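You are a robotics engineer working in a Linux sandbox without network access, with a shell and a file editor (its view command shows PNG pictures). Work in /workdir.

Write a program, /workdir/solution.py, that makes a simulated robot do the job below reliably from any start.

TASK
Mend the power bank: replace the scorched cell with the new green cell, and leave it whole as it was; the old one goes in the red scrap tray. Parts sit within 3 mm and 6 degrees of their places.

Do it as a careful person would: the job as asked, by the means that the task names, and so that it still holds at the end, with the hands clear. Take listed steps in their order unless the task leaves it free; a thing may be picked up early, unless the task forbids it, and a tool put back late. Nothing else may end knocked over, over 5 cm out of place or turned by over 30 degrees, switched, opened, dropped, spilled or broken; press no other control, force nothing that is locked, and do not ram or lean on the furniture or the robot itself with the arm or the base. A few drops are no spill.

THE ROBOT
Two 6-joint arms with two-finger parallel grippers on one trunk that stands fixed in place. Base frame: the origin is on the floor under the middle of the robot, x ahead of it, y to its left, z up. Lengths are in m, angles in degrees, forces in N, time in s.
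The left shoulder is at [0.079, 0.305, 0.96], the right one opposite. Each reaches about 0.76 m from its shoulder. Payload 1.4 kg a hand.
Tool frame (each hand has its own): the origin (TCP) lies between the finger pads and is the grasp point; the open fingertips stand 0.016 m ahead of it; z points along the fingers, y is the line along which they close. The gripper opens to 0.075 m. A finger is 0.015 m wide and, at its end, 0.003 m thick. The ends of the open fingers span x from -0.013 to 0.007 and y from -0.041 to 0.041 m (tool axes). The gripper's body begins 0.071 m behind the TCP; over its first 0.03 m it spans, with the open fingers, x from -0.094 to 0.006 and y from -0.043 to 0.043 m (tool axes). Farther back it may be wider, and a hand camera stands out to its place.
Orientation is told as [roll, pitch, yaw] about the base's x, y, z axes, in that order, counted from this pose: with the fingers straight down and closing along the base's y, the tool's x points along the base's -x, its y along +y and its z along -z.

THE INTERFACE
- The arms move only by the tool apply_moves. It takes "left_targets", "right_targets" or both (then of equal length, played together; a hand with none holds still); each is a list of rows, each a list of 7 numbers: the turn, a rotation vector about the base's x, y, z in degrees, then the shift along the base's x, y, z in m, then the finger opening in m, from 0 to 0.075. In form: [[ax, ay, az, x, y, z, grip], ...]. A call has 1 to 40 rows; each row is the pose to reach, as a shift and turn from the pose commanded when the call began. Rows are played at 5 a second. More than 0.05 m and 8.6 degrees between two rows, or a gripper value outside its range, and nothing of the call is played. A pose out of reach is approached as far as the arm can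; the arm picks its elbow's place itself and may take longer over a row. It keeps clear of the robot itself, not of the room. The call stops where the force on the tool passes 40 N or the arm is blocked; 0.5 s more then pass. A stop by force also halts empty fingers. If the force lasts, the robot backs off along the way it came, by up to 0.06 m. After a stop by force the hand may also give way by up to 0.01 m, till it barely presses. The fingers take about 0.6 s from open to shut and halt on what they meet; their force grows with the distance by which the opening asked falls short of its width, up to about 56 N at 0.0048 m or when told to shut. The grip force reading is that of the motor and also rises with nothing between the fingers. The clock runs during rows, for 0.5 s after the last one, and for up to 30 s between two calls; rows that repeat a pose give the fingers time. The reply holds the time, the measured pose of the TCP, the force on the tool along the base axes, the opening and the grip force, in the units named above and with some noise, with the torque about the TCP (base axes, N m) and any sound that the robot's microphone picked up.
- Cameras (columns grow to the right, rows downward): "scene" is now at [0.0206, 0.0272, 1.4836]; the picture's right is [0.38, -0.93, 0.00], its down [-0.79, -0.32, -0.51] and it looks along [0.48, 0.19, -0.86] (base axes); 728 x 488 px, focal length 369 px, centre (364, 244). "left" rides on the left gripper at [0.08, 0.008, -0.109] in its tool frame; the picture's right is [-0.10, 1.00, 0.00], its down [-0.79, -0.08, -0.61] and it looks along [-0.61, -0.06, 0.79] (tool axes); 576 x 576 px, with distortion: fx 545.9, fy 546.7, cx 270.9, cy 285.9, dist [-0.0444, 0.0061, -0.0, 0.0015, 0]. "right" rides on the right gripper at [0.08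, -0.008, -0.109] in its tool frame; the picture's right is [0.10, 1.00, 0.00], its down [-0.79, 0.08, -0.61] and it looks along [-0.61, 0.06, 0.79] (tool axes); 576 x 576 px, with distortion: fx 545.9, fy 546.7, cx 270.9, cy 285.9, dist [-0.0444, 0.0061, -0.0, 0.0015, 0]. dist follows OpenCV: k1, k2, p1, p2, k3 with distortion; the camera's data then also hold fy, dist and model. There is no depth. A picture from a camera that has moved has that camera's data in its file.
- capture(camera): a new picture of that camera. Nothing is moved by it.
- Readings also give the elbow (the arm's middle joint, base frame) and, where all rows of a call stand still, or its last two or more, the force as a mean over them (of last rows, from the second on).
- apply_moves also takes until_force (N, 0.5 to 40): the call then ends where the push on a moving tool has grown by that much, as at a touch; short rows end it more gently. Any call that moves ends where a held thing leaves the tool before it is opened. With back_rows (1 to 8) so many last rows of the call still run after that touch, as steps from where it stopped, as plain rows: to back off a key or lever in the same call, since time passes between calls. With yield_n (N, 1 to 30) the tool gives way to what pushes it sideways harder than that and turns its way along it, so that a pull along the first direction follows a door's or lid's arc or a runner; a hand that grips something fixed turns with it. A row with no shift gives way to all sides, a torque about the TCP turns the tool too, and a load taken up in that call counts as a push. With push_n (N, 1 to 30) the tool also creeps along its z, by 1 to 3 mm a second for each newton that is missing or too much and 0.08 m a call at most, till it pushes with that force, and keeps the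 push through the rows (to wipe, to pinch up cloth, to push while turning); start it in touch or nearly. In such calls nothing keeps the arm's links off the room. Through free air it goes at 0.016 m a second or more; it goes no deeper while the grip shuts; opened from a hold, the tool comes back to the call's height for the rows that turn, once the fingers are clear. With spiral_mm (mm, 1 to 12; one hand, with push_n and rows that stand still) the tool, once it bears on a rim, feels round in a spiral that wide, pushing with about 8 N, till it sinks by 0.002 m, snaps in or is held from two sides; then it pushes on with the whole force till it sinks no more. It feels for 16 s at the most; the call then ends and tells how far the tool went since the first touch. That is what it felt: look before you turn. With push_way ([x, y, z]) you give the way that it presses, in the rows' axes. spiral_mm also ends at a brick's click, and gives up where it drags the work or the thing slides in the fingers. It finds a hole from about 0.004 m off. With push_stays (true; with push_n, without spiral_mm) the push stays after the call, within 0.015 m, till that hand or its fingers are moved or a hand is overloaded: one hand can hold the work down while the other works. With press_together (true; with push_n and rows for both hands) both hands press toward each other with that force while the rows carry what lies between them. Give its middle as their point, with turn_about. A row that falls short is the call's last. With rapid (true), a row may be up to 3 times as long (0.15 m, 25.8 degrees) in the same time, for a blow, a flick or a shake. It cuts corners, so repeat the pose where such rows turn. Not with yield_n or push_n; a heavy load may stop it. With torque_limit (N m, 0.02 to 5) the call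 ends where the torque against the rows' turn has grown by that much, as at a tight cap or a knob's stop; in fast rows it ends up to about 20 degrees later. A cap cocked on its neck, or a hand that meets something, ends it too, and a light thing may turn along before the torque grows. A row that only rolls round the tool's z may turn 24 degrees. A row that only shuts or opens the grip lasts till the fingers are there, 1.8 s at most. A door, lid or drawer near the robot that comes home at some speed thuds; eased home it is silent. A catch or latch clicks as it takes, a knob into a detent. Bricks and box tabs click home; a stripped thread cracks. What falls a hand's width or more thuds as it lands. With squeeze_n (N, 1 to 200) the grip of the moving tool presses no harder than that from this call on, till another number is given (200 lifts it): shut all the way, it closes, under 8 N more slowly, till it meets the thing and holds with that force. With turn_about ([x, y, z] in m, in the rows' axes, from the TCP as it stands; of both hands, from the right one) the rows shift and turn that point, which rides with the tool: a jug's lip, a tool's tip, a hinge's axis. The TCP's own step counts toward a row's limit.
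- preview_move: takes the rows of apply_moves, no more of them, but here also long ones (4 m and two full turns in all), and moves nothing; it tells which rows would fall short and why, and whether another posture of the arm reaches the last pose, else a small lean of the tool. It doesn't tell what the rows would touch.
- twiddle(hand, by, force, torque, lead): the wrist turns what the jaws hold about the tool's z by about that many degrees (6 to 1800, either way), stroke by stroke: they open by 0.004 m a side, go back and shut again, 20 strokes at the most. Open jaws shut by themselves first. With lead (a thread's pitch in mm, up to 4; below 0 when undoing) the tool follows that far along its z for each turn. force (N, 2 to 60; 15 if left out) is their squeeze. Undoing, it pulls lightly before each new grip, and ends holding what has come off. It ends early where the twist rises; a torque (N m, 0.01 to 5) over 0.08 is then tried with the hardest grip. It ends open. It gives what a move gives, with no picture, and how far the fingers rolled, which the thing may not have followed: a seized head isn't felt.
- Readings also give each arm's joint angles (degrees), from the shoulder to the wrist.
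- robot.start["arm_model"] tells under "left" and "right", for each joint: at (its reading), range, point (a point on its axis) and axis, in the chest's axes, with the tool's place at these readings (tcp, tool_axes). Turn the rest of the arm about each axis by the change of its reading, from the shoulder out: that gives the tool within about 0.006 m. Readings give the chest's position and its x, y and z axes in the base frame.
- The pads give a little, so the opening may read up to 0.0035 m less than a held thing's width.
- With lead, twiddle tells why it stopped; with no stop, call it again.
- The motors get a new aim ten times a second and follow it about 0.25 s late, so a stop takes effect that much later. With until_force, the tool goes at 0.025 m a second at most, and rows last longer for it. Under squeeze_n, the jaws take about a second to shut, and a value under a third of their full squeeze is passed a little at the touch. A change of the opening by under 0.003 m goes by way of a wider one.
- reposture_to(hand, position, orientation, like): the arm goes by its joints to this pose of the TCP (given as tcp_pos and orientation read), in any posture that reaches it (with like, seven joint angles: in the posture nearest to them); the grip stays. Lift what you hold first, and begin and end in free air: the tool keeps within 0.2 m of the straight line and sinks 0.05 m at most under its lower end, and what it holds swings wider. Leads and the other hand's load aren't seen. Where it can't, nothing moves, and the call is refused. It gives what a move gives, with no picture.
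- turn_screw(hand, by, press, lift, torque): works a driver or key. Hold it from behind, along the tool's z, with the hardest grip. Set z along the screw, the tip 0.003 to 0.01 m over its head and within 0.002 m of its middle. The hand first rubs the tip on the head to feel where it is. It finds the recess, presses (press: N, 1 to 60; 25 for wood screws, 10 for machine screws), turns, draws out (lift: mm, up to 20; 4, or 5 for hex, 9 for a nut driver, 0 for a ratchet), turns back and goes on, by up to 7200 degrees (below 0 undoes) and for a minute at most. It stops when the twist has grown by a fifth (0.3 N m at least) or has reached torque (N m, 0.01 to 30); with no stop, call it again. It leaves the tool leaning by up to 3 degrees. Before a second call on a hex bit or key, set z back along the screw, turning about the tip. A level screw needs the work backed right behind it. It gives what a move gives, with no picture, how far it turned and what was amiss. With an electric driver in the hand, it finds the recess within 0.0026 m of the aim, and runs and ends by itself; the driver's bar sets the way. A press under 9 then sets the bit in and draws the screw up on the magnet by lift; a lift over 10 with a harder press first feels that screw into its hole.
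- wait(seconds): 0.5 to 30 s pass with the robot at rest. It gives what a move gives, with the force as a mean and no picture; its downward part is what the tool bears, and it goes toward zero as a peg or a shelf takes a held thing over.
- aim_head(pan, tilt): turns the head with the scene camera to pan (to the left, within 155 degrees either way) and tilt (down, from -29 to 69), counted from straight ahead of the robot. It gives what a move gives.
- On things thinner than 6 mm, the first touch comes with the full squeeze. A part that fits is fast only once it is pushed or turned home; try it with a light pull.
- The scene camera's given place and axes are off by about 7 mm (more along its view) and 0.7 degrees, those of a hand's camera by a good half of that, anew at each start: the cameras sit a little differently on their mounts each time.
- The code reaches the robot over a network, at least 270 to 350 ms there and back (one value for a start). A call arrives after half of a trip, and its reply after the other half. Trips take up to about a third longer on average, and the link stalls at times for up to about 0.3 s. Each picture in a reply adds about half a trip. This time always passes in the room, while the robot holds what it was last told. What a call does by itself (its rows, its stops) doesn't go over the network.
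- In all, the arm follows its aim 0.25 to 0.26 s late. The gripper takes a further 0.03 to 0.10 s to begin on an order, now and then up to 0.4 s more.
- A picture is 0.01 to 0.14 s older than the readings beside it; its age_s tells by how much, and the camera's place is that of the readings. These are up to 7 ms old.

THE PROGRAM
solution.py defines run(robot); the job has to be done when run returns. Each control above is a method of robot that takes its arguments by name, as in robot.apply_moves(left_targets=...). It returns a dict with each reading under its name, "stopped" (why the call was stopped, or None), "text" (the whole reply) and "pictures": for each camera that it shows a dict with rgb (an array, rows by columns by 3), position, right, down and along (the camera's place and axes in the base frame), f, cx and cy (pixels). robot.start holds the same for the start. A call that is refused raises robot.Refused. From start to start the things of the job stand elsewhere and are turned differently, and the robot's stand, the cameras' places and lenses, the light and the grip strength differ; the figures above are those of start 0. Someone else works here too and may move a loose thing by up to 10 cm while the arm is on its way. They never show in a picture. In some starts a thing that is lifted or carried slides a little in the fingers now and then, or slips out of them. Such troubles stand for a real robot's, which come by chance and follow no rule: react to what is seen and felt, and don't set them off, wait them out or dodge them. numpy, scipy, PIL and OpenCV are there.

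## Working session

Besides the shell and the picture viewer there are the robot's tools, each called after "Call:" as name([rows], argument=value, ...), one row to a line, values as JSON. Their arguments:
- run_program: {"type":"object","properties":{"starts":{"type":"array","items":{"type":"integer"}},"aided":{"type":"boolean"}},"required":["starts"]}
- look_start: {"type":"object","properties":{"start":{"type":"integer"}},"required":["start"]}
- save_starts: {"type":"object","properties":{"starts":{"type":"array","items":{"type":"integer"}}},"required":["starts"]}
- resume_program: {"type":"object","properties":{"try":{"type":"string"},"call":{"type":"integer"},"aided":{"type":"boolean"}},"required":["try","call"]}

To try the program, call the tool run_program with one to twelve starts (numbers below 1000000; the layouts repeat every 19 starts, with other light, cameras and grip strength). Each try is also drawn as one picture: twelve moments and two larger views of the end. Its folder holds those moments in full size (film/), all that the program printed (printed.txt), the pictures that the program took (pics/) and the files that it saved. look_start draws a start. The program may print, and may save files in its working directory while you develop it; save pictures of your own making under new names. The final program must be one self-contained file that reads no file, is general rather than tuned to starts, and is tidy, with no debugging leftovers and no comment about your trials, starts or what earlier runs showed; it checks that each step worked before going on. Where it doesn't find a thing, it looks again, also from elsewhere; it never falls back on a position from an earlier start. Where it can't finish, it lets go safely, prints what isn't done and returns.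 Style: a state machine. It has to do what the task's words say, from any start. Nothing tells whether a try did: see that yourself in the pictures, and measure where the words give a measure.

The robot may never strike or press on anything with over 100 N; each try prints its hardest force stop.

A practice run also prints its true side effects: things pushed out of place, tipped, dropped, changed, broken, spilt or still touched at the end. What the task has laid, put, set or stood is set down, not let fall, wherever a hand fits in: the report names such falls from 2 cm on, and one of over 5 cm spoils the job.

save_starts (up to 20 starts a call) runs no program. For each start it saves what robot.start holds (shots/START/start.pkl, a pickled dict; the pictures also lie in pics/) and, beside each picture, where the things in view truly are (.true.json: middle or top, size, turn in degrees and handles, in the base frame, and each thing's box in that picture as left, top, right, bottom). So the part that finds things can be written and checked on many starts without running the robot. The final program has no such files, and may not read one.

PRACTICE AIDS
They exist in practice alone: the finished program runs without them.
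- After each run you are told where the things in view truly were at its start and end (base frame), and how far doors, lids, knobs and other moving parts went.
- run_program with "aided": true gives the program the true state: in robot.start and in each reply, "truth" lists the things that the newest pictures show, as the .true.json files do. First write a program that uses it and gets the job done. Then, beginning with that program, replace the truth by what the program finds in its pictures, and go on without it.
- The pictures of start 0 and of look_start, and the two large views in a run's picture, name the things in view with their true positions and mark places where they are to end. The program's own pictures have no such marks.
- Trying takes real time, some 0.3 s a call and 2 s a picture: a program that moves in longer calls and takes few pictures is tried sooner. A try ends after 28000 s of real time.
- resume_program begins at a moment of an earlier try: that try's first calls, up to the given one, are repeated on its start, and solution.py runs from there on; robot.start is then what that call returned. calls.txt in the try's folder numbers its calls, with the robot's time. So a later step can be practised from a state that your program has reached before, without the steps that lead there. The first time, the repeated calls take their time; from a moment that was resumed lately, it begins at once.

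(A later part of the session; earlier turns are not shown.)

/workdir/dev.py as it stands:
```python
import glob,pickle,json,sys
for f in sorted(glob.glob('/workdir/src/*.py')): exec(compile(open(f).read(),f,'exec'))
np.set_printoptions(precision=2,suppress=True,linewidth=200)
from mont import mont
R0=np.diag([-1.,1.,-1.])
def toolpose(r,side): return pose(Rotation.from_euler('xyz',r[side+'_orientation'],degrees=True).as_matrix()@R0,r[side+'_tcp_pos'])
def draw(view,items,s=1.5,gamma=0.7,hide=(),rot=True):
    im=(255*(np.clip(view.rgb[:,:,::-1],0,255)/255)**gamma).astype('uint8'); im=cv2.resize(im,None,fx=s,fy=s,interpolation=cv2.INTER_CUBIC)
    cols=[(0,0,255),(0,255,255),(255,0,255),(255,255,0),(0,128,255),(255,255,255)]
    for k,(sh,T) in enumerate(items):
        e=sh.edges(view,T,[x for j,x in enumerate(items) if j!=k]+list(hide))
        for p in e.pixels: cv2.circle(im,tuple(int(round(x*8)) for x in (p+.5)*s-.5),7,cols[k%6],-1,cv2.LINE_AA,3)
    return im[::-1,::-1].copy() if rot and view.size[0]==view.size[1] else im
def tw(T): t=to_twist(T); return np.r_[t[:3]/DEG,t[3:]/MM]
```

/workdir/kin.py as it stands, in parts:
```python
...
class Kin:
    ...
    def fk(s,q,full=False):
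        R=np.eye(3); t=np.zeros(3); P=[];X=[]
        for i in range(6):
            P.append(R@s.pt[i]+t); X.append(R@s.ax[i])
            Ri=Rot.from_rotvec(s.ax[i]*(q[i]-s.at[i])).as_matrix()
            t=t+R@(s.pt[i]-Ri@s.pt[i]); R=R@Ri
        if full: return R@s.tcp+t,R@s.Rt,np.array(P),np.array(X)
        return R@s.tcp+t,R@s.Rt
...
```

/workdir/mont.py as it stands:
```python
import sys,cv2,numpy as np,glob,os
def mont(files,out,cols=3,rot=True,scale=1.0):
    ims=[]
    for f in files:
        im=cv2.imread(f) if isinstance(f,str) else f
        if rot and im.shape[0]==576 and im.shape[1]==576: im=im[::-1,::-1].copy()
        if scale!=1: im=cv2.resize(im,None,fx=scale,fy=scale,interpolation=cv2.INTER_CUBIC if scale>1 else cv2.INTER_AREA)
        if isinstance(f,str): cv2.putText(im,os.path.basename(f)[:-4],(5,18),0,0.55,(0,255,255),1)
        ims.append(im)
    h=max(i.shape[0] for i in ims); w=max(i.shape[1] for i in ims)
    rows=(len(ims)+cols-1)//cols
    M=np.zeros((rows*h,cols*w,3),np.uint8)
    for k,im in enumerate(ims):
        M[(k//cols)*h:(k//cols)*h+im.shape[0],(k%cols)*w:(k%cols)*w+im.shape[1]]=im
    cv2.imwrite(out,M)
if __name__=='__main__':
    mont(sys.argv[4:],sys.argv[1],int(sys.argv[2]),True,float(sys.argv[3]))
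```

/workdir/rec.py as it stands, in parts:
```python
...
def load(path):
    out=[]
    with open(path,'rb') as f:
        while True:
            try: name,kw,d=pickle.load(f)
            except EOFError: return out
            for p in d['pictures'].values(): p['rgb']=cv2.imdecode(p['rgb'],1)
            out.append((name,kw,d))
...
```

View /workdir/v/m.png

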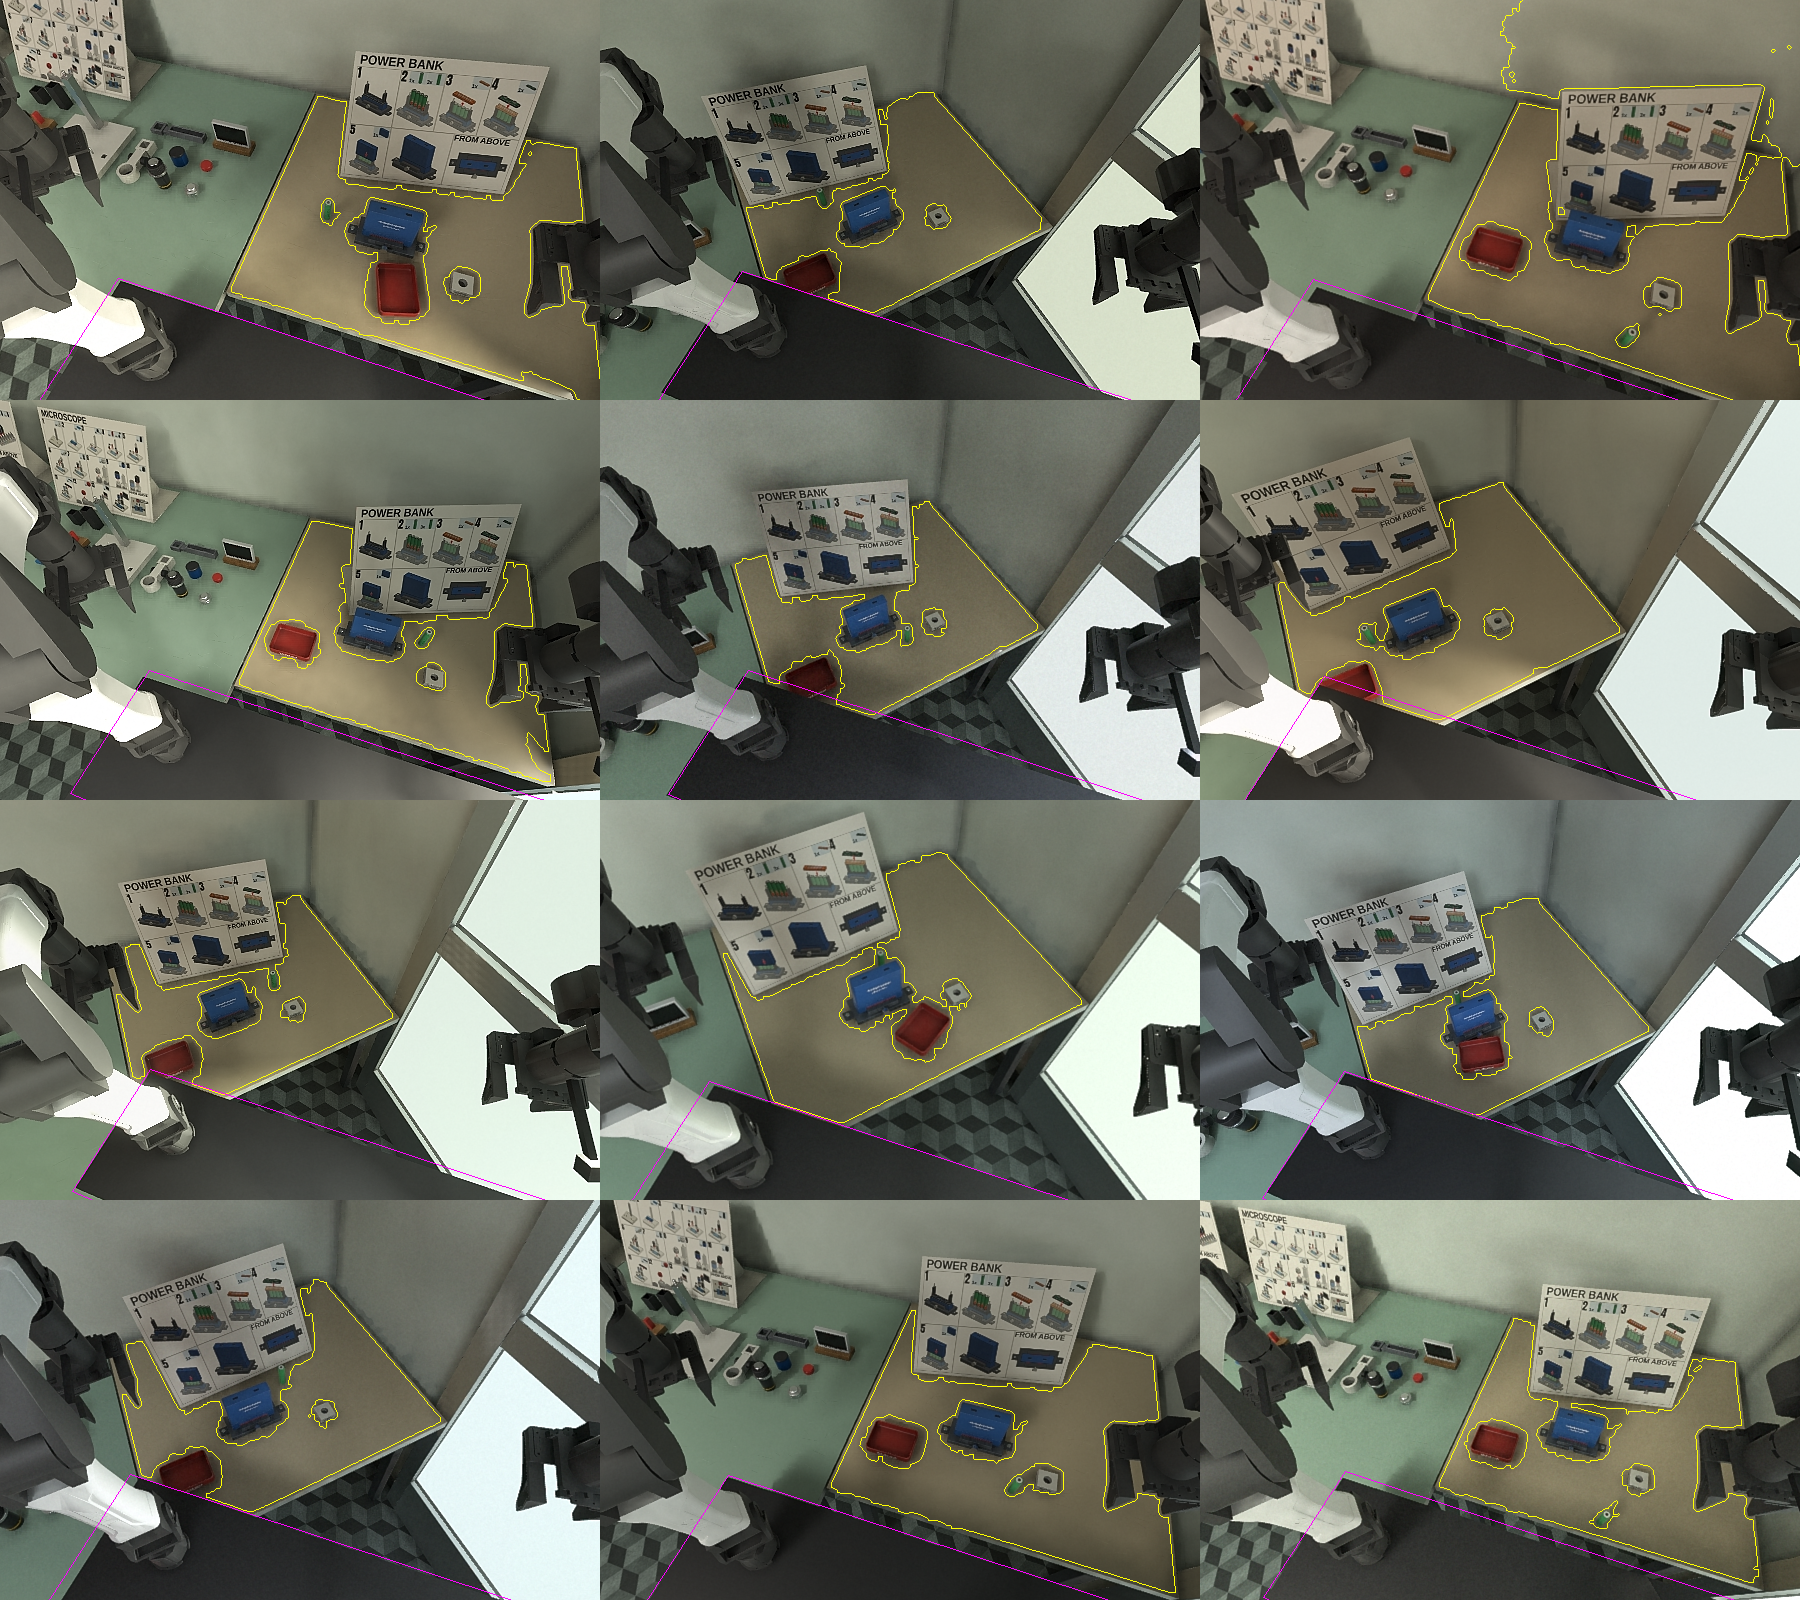

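```bash
cd /workdir && cat > t.py <<'E'
from dev import *
from kin import Kin,J
for s in (0,3,7,17):
    d=pickle.load(open(f'runs/006_start{s}/log.pkl','rb')); side=[e['side'] for e in d['log'] if 'side' in e][0]; K=Kin(d['start'],side); A=[];B=[]
    for e in d['log']:
        if 'tag' in e: continue
        p,_,Pt,Ax=K.fk(e['q'],True); Jm=np.vstack([Ax.T,np.cross(Ax,p-Pt).T]); r=e['read']
        A.append(-Jm.T@np.r_[r[side+'_ft_torque'],r[side+'_ft_force']]); B.append(e['qc']-e['q'])
    A=np.array(A);B=np.array(B)
    print(s,'k',np.array([1/np.polyfit(A[:,i],B[:,i],1)[0] for i in range(6)]),'corr',np.array([np.corrcoef(A[:,i],B[:,i])[0,1] for i in range(6)]),'sd tau',A.std(0))
print(A[12:30]);print(d['log'][3]['read']['text'])
E
python3 t.py; grep -h -i -B1 -A1 "pop" runs/00[345]_start0/printed.txt | cut -c1-200 | head -20
```

```text
0 k [ 296.11 -229.14  512.08  444.14 5369.47   32.23] corr [ 0.21 -0.22  0.27  0.2   0.    0.37] sd tau [0.18 0.25 0.56 0.37 0.07 0.05]
3 k [  252.51  -283.02   693.78 -2090.41  -109.8     46.48] corr [ 0.32 -0.23  0.15 -0.06 -0.18  0.32] sd tau [0.24 0.43 0.73 0.61 0.09 0.08]
7 k [ 312.97 -459.68  276.58  198.68 -188.21   20.24] corr [ 0.2  -0.09  0.38  0.31 -0.11  0.43] sd tau [0.18 0.17 0.38 0.25 0.09 0.04]
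17 k [ 1638.18   451.82 -1048.97   181.29  -998.87    18.71] corr [ 0.05  0.11 -0.08  0.35 -0.02  0.62] sd tau [0.22 0.3  0.52 0.37 0.09 0.05]
[[-0.22 -0.34  0.07  0.28  0.07  0.04]
 [ 0.22  0.95  1.55  0.96 -0.11  0.11]
 [ 0.05 -0.13  0.22  0.31 -0.03  0.04]
 [ 0.31 -0.53 -0.77 -0.4  -0.1  -0.03]
 [ 0.18  0.15  0.26  0.15 -0.11  0.1 ]
 [ 0.18  0.05 -0.14 -0.15 -0.07  0.02]
 [ 0.   -0.16  0.4   0.5   0.    0.06]
 [-0.15 -0.34 -0.48 -0.28  0.08 -0.05]
 [-0.   -0.31 -0.43 -0.23  0.04 -0.08]
 [-0.01  0.06 -0.25 -0.29 -0.01 -0.02]
 [ 0.29 -0.4  -0.73 -0.46 -0.1  -0.04]
 [-0.16 -0.13 -0.43 -0.33  0.04 -0.06]
 [-0.39  0.41  0.99  0.71  0.12  0.04]
 [-0.01 -0.06  0.33  0.33 -0.06  0.02]
 [-0.37  0.64  1.33  0.89  0.12  0.06]
 [-0.01 -0.17 -0.19 -0.1   0.   -0.  ]
 [-0.09 -0.17  0.07  0.18  0.04  0.02]
 [-0.38  0.21  0.62  0.49  0.18  0.02]]
clock: 12.5
left_tcp_pos: [0.2507, 0.3513, 1.0006]
left_orientation: [0.3, 0.2, -0.1]
left_ft_force: [0.2, 0.1, 1.7]
left_ft_torque: [0.05, 0.03, -0.02]
left_finger_gap: 0.0751
left_grip_force: 0.0
left_joint angles: [-12.1, -6.7, 0.0, 106.3, 80.5, 90.4, -12.2]
left_elbow: [0.049, 0.298, 1.2221]
right_tcp_pos: [0.4588, -0.1651, 0.8783]
right_orientation: [0.5, -9.8, 60.1]
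right_ft_force: [-1.8, -1.0, 0.0]
right_ft_torque: [0.01, -0.01, 0.01]
right_finger_gap: 0.0751
right_grip_force: 0.0
right_joint angles: [19.8, 36.4, 0.0, 78.7, 57.7, 83.2, -39.8]
right_elbow: [0.2261, -0.2399, 1.1719]
right joints allow a turn about the tool's z of: [160.0, -80.0]
chest position: [0.0001, -0.0, 0.9601]
chest axes: [[1.0, 0.0, 0.0], [0.0, 1.0, 0.0], [0.0, 0.0, 1.0]]
head pan, tilt: [-12.2, 60.7]
go t 21.9 cmd [0.467 0.283 0.832] p [0.4673, 0.2826, 0.8271] o [0.0, 0.2, -45.2] F [-2.6, 0.9, -3.4] gap 0.0296 27.3 stop None []
go t 23.0 cmd [0.467 0.283 0.835] p [0.4672, 0.2828, 0.8286] o [-0.1, 0.3, -45.2] F [-0.6, 0.8, -0.6] gap 0.0296 26.8 stop None ['heard: pop']
go t 24.0 cmd [0.467 0.283 0.838] p [0.4672, 0.2827, 0.8327] o [-0.2, 0.3, -45.2] F [-0.2, -0.7, -1.4] gap 0.0296 26.4 stop None []
--
go t 74.5 cmd [0.4667 0.2828 0.846 ] p [0.4661, 0.2828, 0.8429] o [0.0, 0.4, -45.3] F [0.7, 0.7, -2.6] gap 0.0211 25.9 stop None []
go t 75.5 cmd [0.4667 0.2828 0.849 ] p [0.4659, 0.2831, 0.844] o [-0.1, 0.5, -45.3] F [-0.2, 0.9, -0.6] gap 0.0211 26.3 stop None ['heard: pop']
go t 76.5 cmd [0.4667 0.2828 0.852 ] p [0.4656, 0.2826, 0.8475] o [-0.1, 0.5, -45.3] F [0.4, 0.3, 0.1] gap 0.0211 25.7 stop None []
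```

```bash
cd /workdir && ls -la . src runs && wc -l src/* && cat src/10_geometry.py src/20_vision.py
```

```text
.:
total 432
drwxr-xr-x 10 agent agent   4096 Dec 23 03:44 .
drwxr-xr-x 22 root  root    4096 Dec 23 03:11 ..
drwxr-xr-x  2 agent agent   4096 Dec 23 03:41 __pycache__
-rw-r--r--  1 agent agent   2233 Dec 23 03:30 ba.py
-rw-r--r--  1 agent agent   1002 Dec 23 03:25 dev.py
-rw-r--r--  1 agent agent   2344 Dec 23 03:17 explib.py
-rw-r--r--  1 agent agent   1939 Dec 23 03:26 explib2.py
-rw-r--r--  1 agent agent   1552 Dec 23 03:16 kin.py
-rw-r--r--  1 agent agent 322291 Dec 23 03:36 kin_obs.pkl
-rw-r--r--  1 agent agent    876 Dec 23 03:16 mont.py
drwxr-xr-x  2 agent agent   4096 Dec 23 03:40 old
drwxr-xr-x  2 agent agent   4096 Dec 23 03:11 pics
-rw-r--r--  1 agent agent   7810 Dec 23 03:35 pm.py
-rw-r--r--  1 agent agent   1716 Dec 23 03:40 rec.py
drwxr-xr-x 29 agent agent   4096 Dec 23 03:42 runs
drwxr-xr-x 21 agent agent   4096 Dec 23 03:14 shots
-rw-r--r--  1 agent agent  28069 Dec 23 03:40 solution.py
drwxr-xr-x  2 agent agent   4096 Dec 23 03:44 src
drwxr-xr-x  3 agent agent   4096 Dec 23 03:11 start0
-rw-r--r--  1 agent agent    703 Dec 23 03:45 t.py
-rw-r--r--  1 agent agent   2185 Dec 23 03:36 t7.py
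-rw-r--r--  1 agent agent   1656 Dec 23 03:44 tcases.py
drwxr-xr-x  2 agent agent   4096 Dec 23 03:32 v

runs:
total 116
drwxr-xr-x 29 agent agent 4096 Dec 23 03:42 .
drwxr-xr-x 10 agent agent 4096 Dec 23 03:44 ..
drwxr-xr-x  4 agent agent 4096 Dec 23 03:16 002_start1
drwxr-xr-x  4 agent agent 4096 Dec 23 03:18 003_start0
drwxr-xr-x  4 agent agent 4096 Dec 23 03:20 004_start0
drwxr-xr-x  4 agent agent 4096 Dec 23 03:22 005_start0
drwxr-xr-x  4 agent agent 4096 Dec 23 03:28 006_start0
drwxr-xr-x  4 agent agent 4096 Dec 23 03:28 006_start17
drwxr-xr-x  4 agent agent 4096 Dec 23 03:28 006_start3
drwxr-xr-x  4 agent agent 4096 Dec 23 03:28 006_start7
drwxr-xr-x  4 agent agent 4096 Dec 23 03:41 007_start19
drwxr-xr-x  4 agent agent 4096 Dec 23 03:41 007_start20
drwxr-xr-x  4 agent agent 4096 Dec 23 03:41 007_start21
drwxr-xr-x  4 agent agent 4096 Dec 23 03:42 007_start22
drwxr-xr-x  4 agent agent 4096 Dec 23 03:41 007_start23
drwxr-xr-x  4 agent agent 4096 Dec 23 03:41 007_start24
drwxr-xr-x  4 agent agent 4096 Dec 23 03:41 007_start25
drwxr-xr-x  4 agent agent 4096 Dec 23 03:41 007_start26
drwxr-xr-x  4 agent agent 4096 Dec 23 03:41 007_start27
drwxr-xr-x  4 agent agent 4096 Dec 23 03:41 007_start28
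drwxr-xr-x  4 agent agent 4096 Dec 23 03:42 008_start29
drwxr-xr-x  4 agent agent 4096 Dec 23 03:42 008_start30
drwxr-xr-x  4 agent agent 4096 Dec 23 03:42 008_start31
drwxr-xr-x  4 agent agent 4096 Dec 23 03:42 008_start32
drwxr-xr-x  4 agent agent 4096 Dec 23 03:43 008_start33
drwxr-xr-x  4 agent agent 4096 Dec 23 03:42 008_start34
drwxr-xr-x  4 agent agent 4096 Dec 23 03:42 008_start35
drwxr-xr-x  4 agent agent 4096 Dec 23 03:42 008_start36
drwxr-xr-x  4 agent agent 4096 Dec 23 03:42 008_start37

src:
total 48
drwxr-xr-x  2 agent agent  4096 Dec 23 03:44 .
drwxr-xr-x 10 agent agent  4096 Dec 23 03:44 ..
-rw-r--r--  1 agent agent  2093 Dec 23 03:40 10_geometry.py
-rw-r--r--  1 agent agent 13738 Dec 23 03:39 20_vision.py
-rw-r--r--  1 agent agent  6360 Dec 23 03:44 30_things.py
-rw-r--r--  1 agent agent  8856 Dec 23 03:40 40_arm.py
   72 src/10_geometry.py
  248 src/20_vision.py
  110 src/30_things.py
  176 src/40_arm.py
  606 total
import functools
import itertools
from typing import NamedTuple

import cv2
import numpy as np
from scipy.linalg import block_diag
from scipy.ndimage import gaussian_filter1d, maximum_filter1d
from scipy.spatial import ConvexHull
from scipy.spatial.transform import Rotation

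MM = 0.001
DEG = np.pi / 180
X, Y, Z = np.eye(3)


# ---------------------------------------------------------------------------
# Poses: 4 x 4 matrices. A twist is a rotation vector followed by a shift.
# ---------------------------------------------------------------------------

def pose(axes=np.eye(3), origin=(0, 0, 0)):
    matrix = np.eye(4)
    matrix[:3, :3], matrix[:3, 3] = axes, origin
    return matrix


def shift(x=0.0, y=0.0, z=0.0):
    return pose(origin=(x, y, z))


def turn(vector):
    return pose(cv2.Rodrigues(np.array(vector, float))[0])


def inv(matrix):
    return pose(matrix[:3, :3].T, -matrix[:3, :3].T @ matrix[:3, 3])


def from_twist(twist):
    return shift(*twist[3:]) @ turn(twist[:3])


def to_twist(matrix):
    return np.r_[Rotation.from_matrix(matrix[:3, :3]).as_rotvec(), matrix[:3, 3]]


def carry(matrix, points):
    return np.asarray(points) @ matrix[:3, :3].T + matrix[:3, 3]


def unit(vectors):
    return vectors / (np.linalg.norm(vectors, axis=-1, keepdims=True) + 1e-12)


def adjoint(matrix):
    """Takes a small twist from the pose's own frame to its parent's."""
    axes = matrix[:3, :3]
    return np.block([[axes, np.zeros((3, 3))], [np.cross(matrix[:3, 3], axes.T).T, axes]])


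def spread(degrees, millimetres):
    """Covariance of a twist, from its deviations (one number or three for each half)."""
    return np.diag(np.r_[np.ones(3) * degrees * DEG, np.ones(3) * millimetres * MM] ** 2)


def difference(one, two):
    """The turn about its own origin and the shift, both in the parent's axes, that take pose two to pose one."""
    return np.r_[Rotation.from_matrix(one[:3, :3] @ two[:3, :3].T).as_rotvec(), one[:3, 3] - two[:3, 3]]


def nudged(matrix, change):
    return pose(turn(change[:3])[:3, :3] @ matrix[:3, :3], matrix[:3, 3] + change[3:])
# ---------------------------------------------------------------------------
# Shapes, and fitting their edges to a picture
# ---------------------------------------------------------------------------

BLUE, GREEN, ORANGE, RED, BLACK, GREY, TABLE, WHITE, METAL = range(9)
HUES = np.array([(35, 75, 150), (45, 130, 70), (205, 110, 35), (135, 38, 32)], np.float32)


def chroma(rgb):
    red, green, blue = np.moveaxis(rgb, -1, 0)
    return np.stack([(red - green) * 0.87, blue - (red + green) / 2], -1) / (red + green + blue + 20)[..., None]


class View:
    """An undistorted picture, with how much each pixel is like each hue."""

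    def __init__(self, picture):
        self.focal = np.array([picture["f"], picture.get("fy", picture["f"])], float)
        self.centre = np.array([picture["cx"], picture["cy"]], float)
        self.pose = pose(Rotation.from_matrix(np.column_stack(
            [picture["right"], picture["down"], picture["along"]])).as_matrix(), picture["position"])
        self.rgb = np.asarray(picture["rgb"], np.float32)
        self.size = np.array(self.rgb.shape[1::-1])
        if picture.get("dist") is not None:
            lens = np.vstack([np.column_stack([np.diag(self.focal), self.centre]), Z])
            self.rgb = cv2.undistort(self.rgb, lens, np.array(picture["dist"], float))
        tint, hues = chroma(cv2.GaussianBlur(self.rgb, (0, 0), 0.8)), chroma(HUES)
        share = tint @ unit(hues).T
        purity = share / (np.linalg.norm(tint, axis=-1, keepdims=True) + 1e-6)
        self.like = (np.clip(share / np.linalg.norm(hues, axis=1) * 2.4 - 0.6, 0, 1)
                     * np.clip((purity - 0.8) / 0.12, 0, 1)).astype(np.float32)

    def pixels(self, points):
        """Where points of the camera's frame appear."""
        return points[..., :2] / np.maximum(points[..., 2:], 1e-3) * self.focal + self.centre

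    def shows(self, pixels, margin=3):
        return np.all((pixels >= margin) & (pixels < self.size - margin), axis=-1)


def sample(image, pixels):
    pixels = pixels.astype(np.float32)
    return cv2.remap(image, pixels[..., 0], pixels[..., 1], cv2.INTER_LINEAR, borderMode=cv2.BORDER_REPLICATE)


class Solid(NamedTuple):
    """A convex body. Its edges are rounded by `bevel` and count by `trust` in a fit."""
    corners: np.ndarray
    paint: int
    bevel: float = 0.0
    trust: float = 1.0


def box(paint, size, heights, at=(0, 0), bevel=0.0, trust=1.0, radius=0.0):
    """An upright box, in millimetres, whose corners are rounded by `radius` as seen from above."""
    bend = [radius * (1 - np.array([np.cos(a), np.sin(a)])) for a in np.arange(4 if radius else 1) * 30 * DEG]
    corners = [(*(at + (np.divide(size, 2) - inset) * signs), z)
               for signs in itertools.product((-1, 1), repeat=2) for inset in bend for z in heights]
    return Solid(np.array(corners) * MM, paint, bevel * MM, trust)


def rod(paint, radius, heights, at=(0, 0), bevel=0.0, trust=1.0, order=(0, 1, 2)):
    sides = 24 if radius > 5 else 12
    radius *= 2 / (1 + np.cos(np.pi / sides))
    corners = [(at[0] + radius * np.cos(a), at[1] + radius * np.sin(a), z)
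               for a in np.arange(sides) * 2 * np.pi / sides for z in heights]
    return Solid(np.array(corners)[:, order] * MM, paint, bevel * MM, trust)


def moved(solids, placed):
    return [solid._replace(corners=carry(placed, solid.corners)) for solid in solids]


class Edges(NamedTuple):
    """Visible edge points of a shape: where they should appear, and how a twist moves them."""
    pixels: np.ndarray
    normals: np.ndarray
    slopes: np.ndarray
    weights: np.ndarray
    inner: np.ndarray
    outer: np.ndarray
    index: np.ndarray


class Shape:
    """A rigid thing made of solids, with points spread along their edges."""

    def __init__(self, *solids, spacing=2.5 * MM, creases=0.3):
        self.solids, self.creases = solids, creases
        planes, rows = [], []
        for number, solid in enumerate(solids):
            hull = ConvexHull(solid.corners)
            planes.append(np.unique(hull.equations.round(7), axis=0))
            for face, others in enumerate(hull.neighbors):
                for other in others[others > face]:
                    one, two = hull.equations[[face, other], :3]
                    if one @ two > 0.9999 or not solid.trust:
                        continue
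                    ends = np.intersect1d(hull.simplices[face], hull.simplices[other])
                    start, end = solid.corners[ends]
                    count = int(np.ceil((np.linalg.norm(end - start) - 0.6 * MM) / spacing))
                    for share in (np.arange(count) + 0.5) / max(count, 1):
                        rows.append((start + share * (end - start), (end - start) / count, one, two,
                                     solid.bevel * (one @ two < 0.5), solid.trust, number, (*ends, share)))
        self.planes = np.vstack(planes).astype(np.float32)
        self.first = np.cumsum([0] + [len(p) for p in planes[:-1]])
        self.corners = np.vstack([solid.corners for solid in solids])
        self.paints = np.array([solid.paint for solid in solids])
        (self.points, self.steps, self.one, self.two,
         self.bevel, self.trust, self.owner, self.source) = (np.array(column) for column in zip(*rows))

    def silhouette(self, view, placed, paint=None):
        """The pixels that the shape covers, or its solids of one paint."""
        mask = np.zeros(view.rgb.shape[:2], np.uint8)
        for solid in self.solids:
            if paint in (None, solid.paint):
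                corners = np.clip(view.pixels(carry(placed, solid.corners)), -5000, 5000)
                cv2.fillConvexPoly(mask, cv2.convexHull(corners.round().astype(np.int32)), 1)
        return mask

    def cast(self, placed, rays):
        """Depth and solid that the camera's rays meet first; `placed` is in the camera's frame."""
        closing = (rays @ placed[:3, :3]).astype(np.float32) @ self.planes[:, :3].T + np.float32(1e-12)
        reach = -(self.planes @ inv(placed)[:, 3]).astype(np.float32) / closing
        enter = np.maximum.reduceat(np.where(closing < 0, reach, 0), self.first, axis=1)
        leave = np.minimum.reduceat(np.where(closing > 0, reach, 9), self.first, axis=1)
        depth = np.where(enter < leave, enter, 9)
        return depth.min(axis=1), depth.argmin(axis=1)

    def edges(self, view, placed, others):
        """The edge points that neither the shape itself nor the (shape, pose) `others` hide."""
        to_eye = unit(inv(placed)[:3, 3] - self.points)
        one, two = np.sum(self.one * to_eye, axis=1), np.sum(self.two * to_eye, axis=1)
        outline = one * two < 0
        crease = (np.minimum(one, two) > 0) & (np.sum(self.one * self.two, axis=1) < 0.5)
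        middle = self.one + self.two
        outward = unit(np.cross(self.steps, to_eye))
        outward *= np.sign(np.sum(outward * middle, axis=1, keepdims=True) + 1e-9)
        points = self.points + self.bevel[:, None] * (np.where(outline[:, None], outward, unit(middle)) - middle)
        seen = carry(placed, points)
        index = np.flatnonzero((outline | crease) & view.shows(view.pixels(seen)) & (seen[:, 2] > 0.02))
        points, seen, outward = points[index], seen[index], outward[index]
        pixels = view.pixels(seen)
        across = (outward @ placed[:3, :3].T)[:, :2]
        normals = unit(across)
        lengths = np.linalg.norm(view.pixels(seen + self.steps[index] @ placed[:3, :3].T) - pixels, axis=1)
        scale = view.focal[0] / seen[:, 2] / np.linalg.norm(across, axis=1)
        beside = (1.5 + 0.5 * self.bevel[index] * scale)[:, None] * normals
        rays = np.column_stack([(np.vstack([pixels - beside, pixels + beside]) - view.centre) / view.focal,
                                np.ones(2 * len(index))])
        depth, solid = self.cast(placed, rays)
        paint = np.where(depth < 9, self.paints[solid], TABLE)
        for shape, where in others:
            other_depth, other_solid = shape.cast(where, rays)
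            nearer = other_depth < depth
            depth[nearer], solid[nearer], paint[nearer] = other_depth[nearer], -1, shape.paints[other_solid[nearer]]
        depth, solid, paint = depth.reshape(2, -1), solid.reshape(2, -1), paint.reshape(2, -1)
        keep = (solid[0] == self.owner[index]) & (depth[0] < 9) & (depth[1] > seen[:, 2] - 6 / scale)
        weights = self.trust[index] * np.minimum(lengths / 6, 1.5) * np.where(paint[0] == paint[1], self.creases, 1)
        slopes = np.hstack([np.cross(points, outward), outward]) * scale[:, None]
        keep &= weights > 0
        return Edges(*(column[keep] for column in (pixels, normals, slopes, weights, paint[0], paint[1], index)))


def edge_evidence(view, edges, reach):
    """Across each edge point: how well each step in the picture suits it (0 to 1), and its exact offset."""
    offsets = np.arange(-reach - 3, reach + 4)
    line = edges.pixels[:, None] + offsets[:, None] * edges.normals[:, None]
    along = (edges.normals[:, ::-1] * (1, -1))[:, None]
    colour = np.mean([sample(view.rgb, line + k * along) for k in (-2, -1, 0, 1, 2)], axis=0)
    slope = gaussian_filter1d(colour ** 2, 0.9, axis=1, order=1)
    steep = np.linalg.norm(slope, axis=2)
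    before, here, after = steep[:, 2:-4], steep[:, 3:-3], steep[:, 4:-2]
    peak = (here > before) & (here >= after) & view.shows(line[:, 3:-3], 2)
    exact = offsets[3:-3] + np.where(peak, 0.5 * (after - before) / (2 * here - before - after + 1e-6), 0)
    level = colour[:, 3:-3].mean(axis=2) + 1
    strength = here ** 2 / (here ** 2 + ((3 + 0.06 * level) * level) ** 2)

    like = sample(view.like, line)
    like = np.dstack([like] + [1 - like.max(axis=2)] * (METAL - BLACK) + [np.ones(like.shape[:2])])
    rows = np.arange(len(line))
    inner, outer = like[rows, :, edges.inner], like[rows, :, edges.outer]
    inner_hue, outer_hue = (edges.inner < BLACK)[:, None], (edges.outer < BLACK)[:, None]
    change = np.maximum(inner_hue * (inner[:, :-6] - inner[:, 6:]), outer_hue * (outer[:, 6:] - outer[:, :-6]))
    both = np.minimum(inner[:, :-6], outer[:, 6:])
    brighter = np.sign(edges.outer - edges.inner) * (np.maximum(edges.inner, edges.outer) < METAL)
    ordered = 0.5 + 0.5 * brighter[:, None] * np.sign(slope[:, 3:-3].sum(axis=2))
    hued = (inner_hue | outer_hue) & (edges.inner != edges.outer)[:, None]
    suits = np.where(hued, np.clip(1.5 * change, 0, 1), both * ordered)
    return peak * strength * (0.15 + 0.85 * suits), exact


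class Fit(NamedTuple):
    """A shape's pose in the camera's frame, what the picture alone tells of it, and how well it matches."""
    pose: np.ndarray
    information: np.ndarray
    gradient: np.ndarray
    match: float
    support: float


def search(edges, evidence, mean, covariance, draws):
    """The twist that lays most edges on evidence, by drawing ever more narrowly from the prior."""
    reach = evidence.shape[1] // 2
    chance = np.random.default_rng(0)
    rows = chance.permutation(len(evidence))[:400]
    precision, root = np.linalg.inv(covariance), np.linalg.cholesky(covariance)
    slopes = edges.slopes[rows].T.astype(np.float32)
    stiffness = slopes @ slopes.T / len(rows)
    best = mean[None]
    for blur in np.geomspace(max(reach / 8, 1.5), 1.0, 4):
        table = gaussian_filter1d(maximum_filter1d(evidence[rows], 2 * int(blur) + 1, axis=1), blur, axis=1)
        table = np.pad(table * edges.weights[rows, None], ((0, 0), (1, 1))).astype(np.float32)
        twists = np.vstack([best, best[chance.integers(len(best), size=draws)]
                            + chance.standard_normal((draws, 6)) @ root.T])
        columns = np.clip(twists.astype(np.float32) @ slopes + reach + 1.5, 0, 2 * reach + 2).astype(np.int32)
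        score = table[np.arange(len(rows)), columns].sum(axis=1) / edges.weights[rows].sum()
        score -= 0.002 * np.sum((twists - mean) @ precision * (twists - mean), axis=1)
        best = twists[np.argsort(-score)[:30]]
        root = np.linalg.cholesky(np.linalg.inv(2 * precision + 3 * stiffness / blur ** 2))
    return best[0]


def fit(view, shape, guess, covariance, others=()):
    """Lay the shape's edges on the picture's, from a guess with the given covariance (in the shape's frame)."""
    placed, precision = guess, np.linalg.inv(covariance)
    for share, blur in ((1.0, 2.0), (0.3, 1.5), (0, 1.0), (0, 0.8)):
        edges = shape.edges(view, placed, others)
        if edges.weights.sum() < 3:
            return Fit(guess, np.zeros((6, 6)), np.zeros(6), 0.0, 0.0)
        back = to_twist(inv(placed) @ guess)
        doubt = np.sqrt(np.mean(np.sum(edges.slopes @ covariance * edges.slopes, axis=1)))
        evidence, exact = edge_evidence(view, edges, int(np.clip(3 * share * doubt, 5, 90)))
        twist = np.zeros(6)
        if share * doubt > 1.5:
            twist = search(edges, evidence, twist, covariance * share ** 2, 2500 if share == 1 else 800)
        for _ in range(8):
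            miss = exact - (edges.slopes @ twist)[:, None]
            pull = evidence * np.exp(-0.5 * (miss / blur) ** 2)
            total = pull.sum(axis=1)
            weighted = edges.slopes.T * edges.weights * total / (total + 0.2) / 1.2 ** 2
            information = weighted @ edges.slopes
            gradient = weighted @ ((pull * miss).sum(axis=1) / (total + 1e-9))
            step = np.linalg.solve(information + precision, gradient + precision @ (back - twist))
            twist, gradient = twist + step, gradient - information @ step
        placed = placed @ from_twist(twist)
    support = float(edges.weights @ np.minimum(total / (total + 0.2) * 1.2, 1))
    return Fit(placed, information, gradient, support / edges.weights.sum(), support)
```

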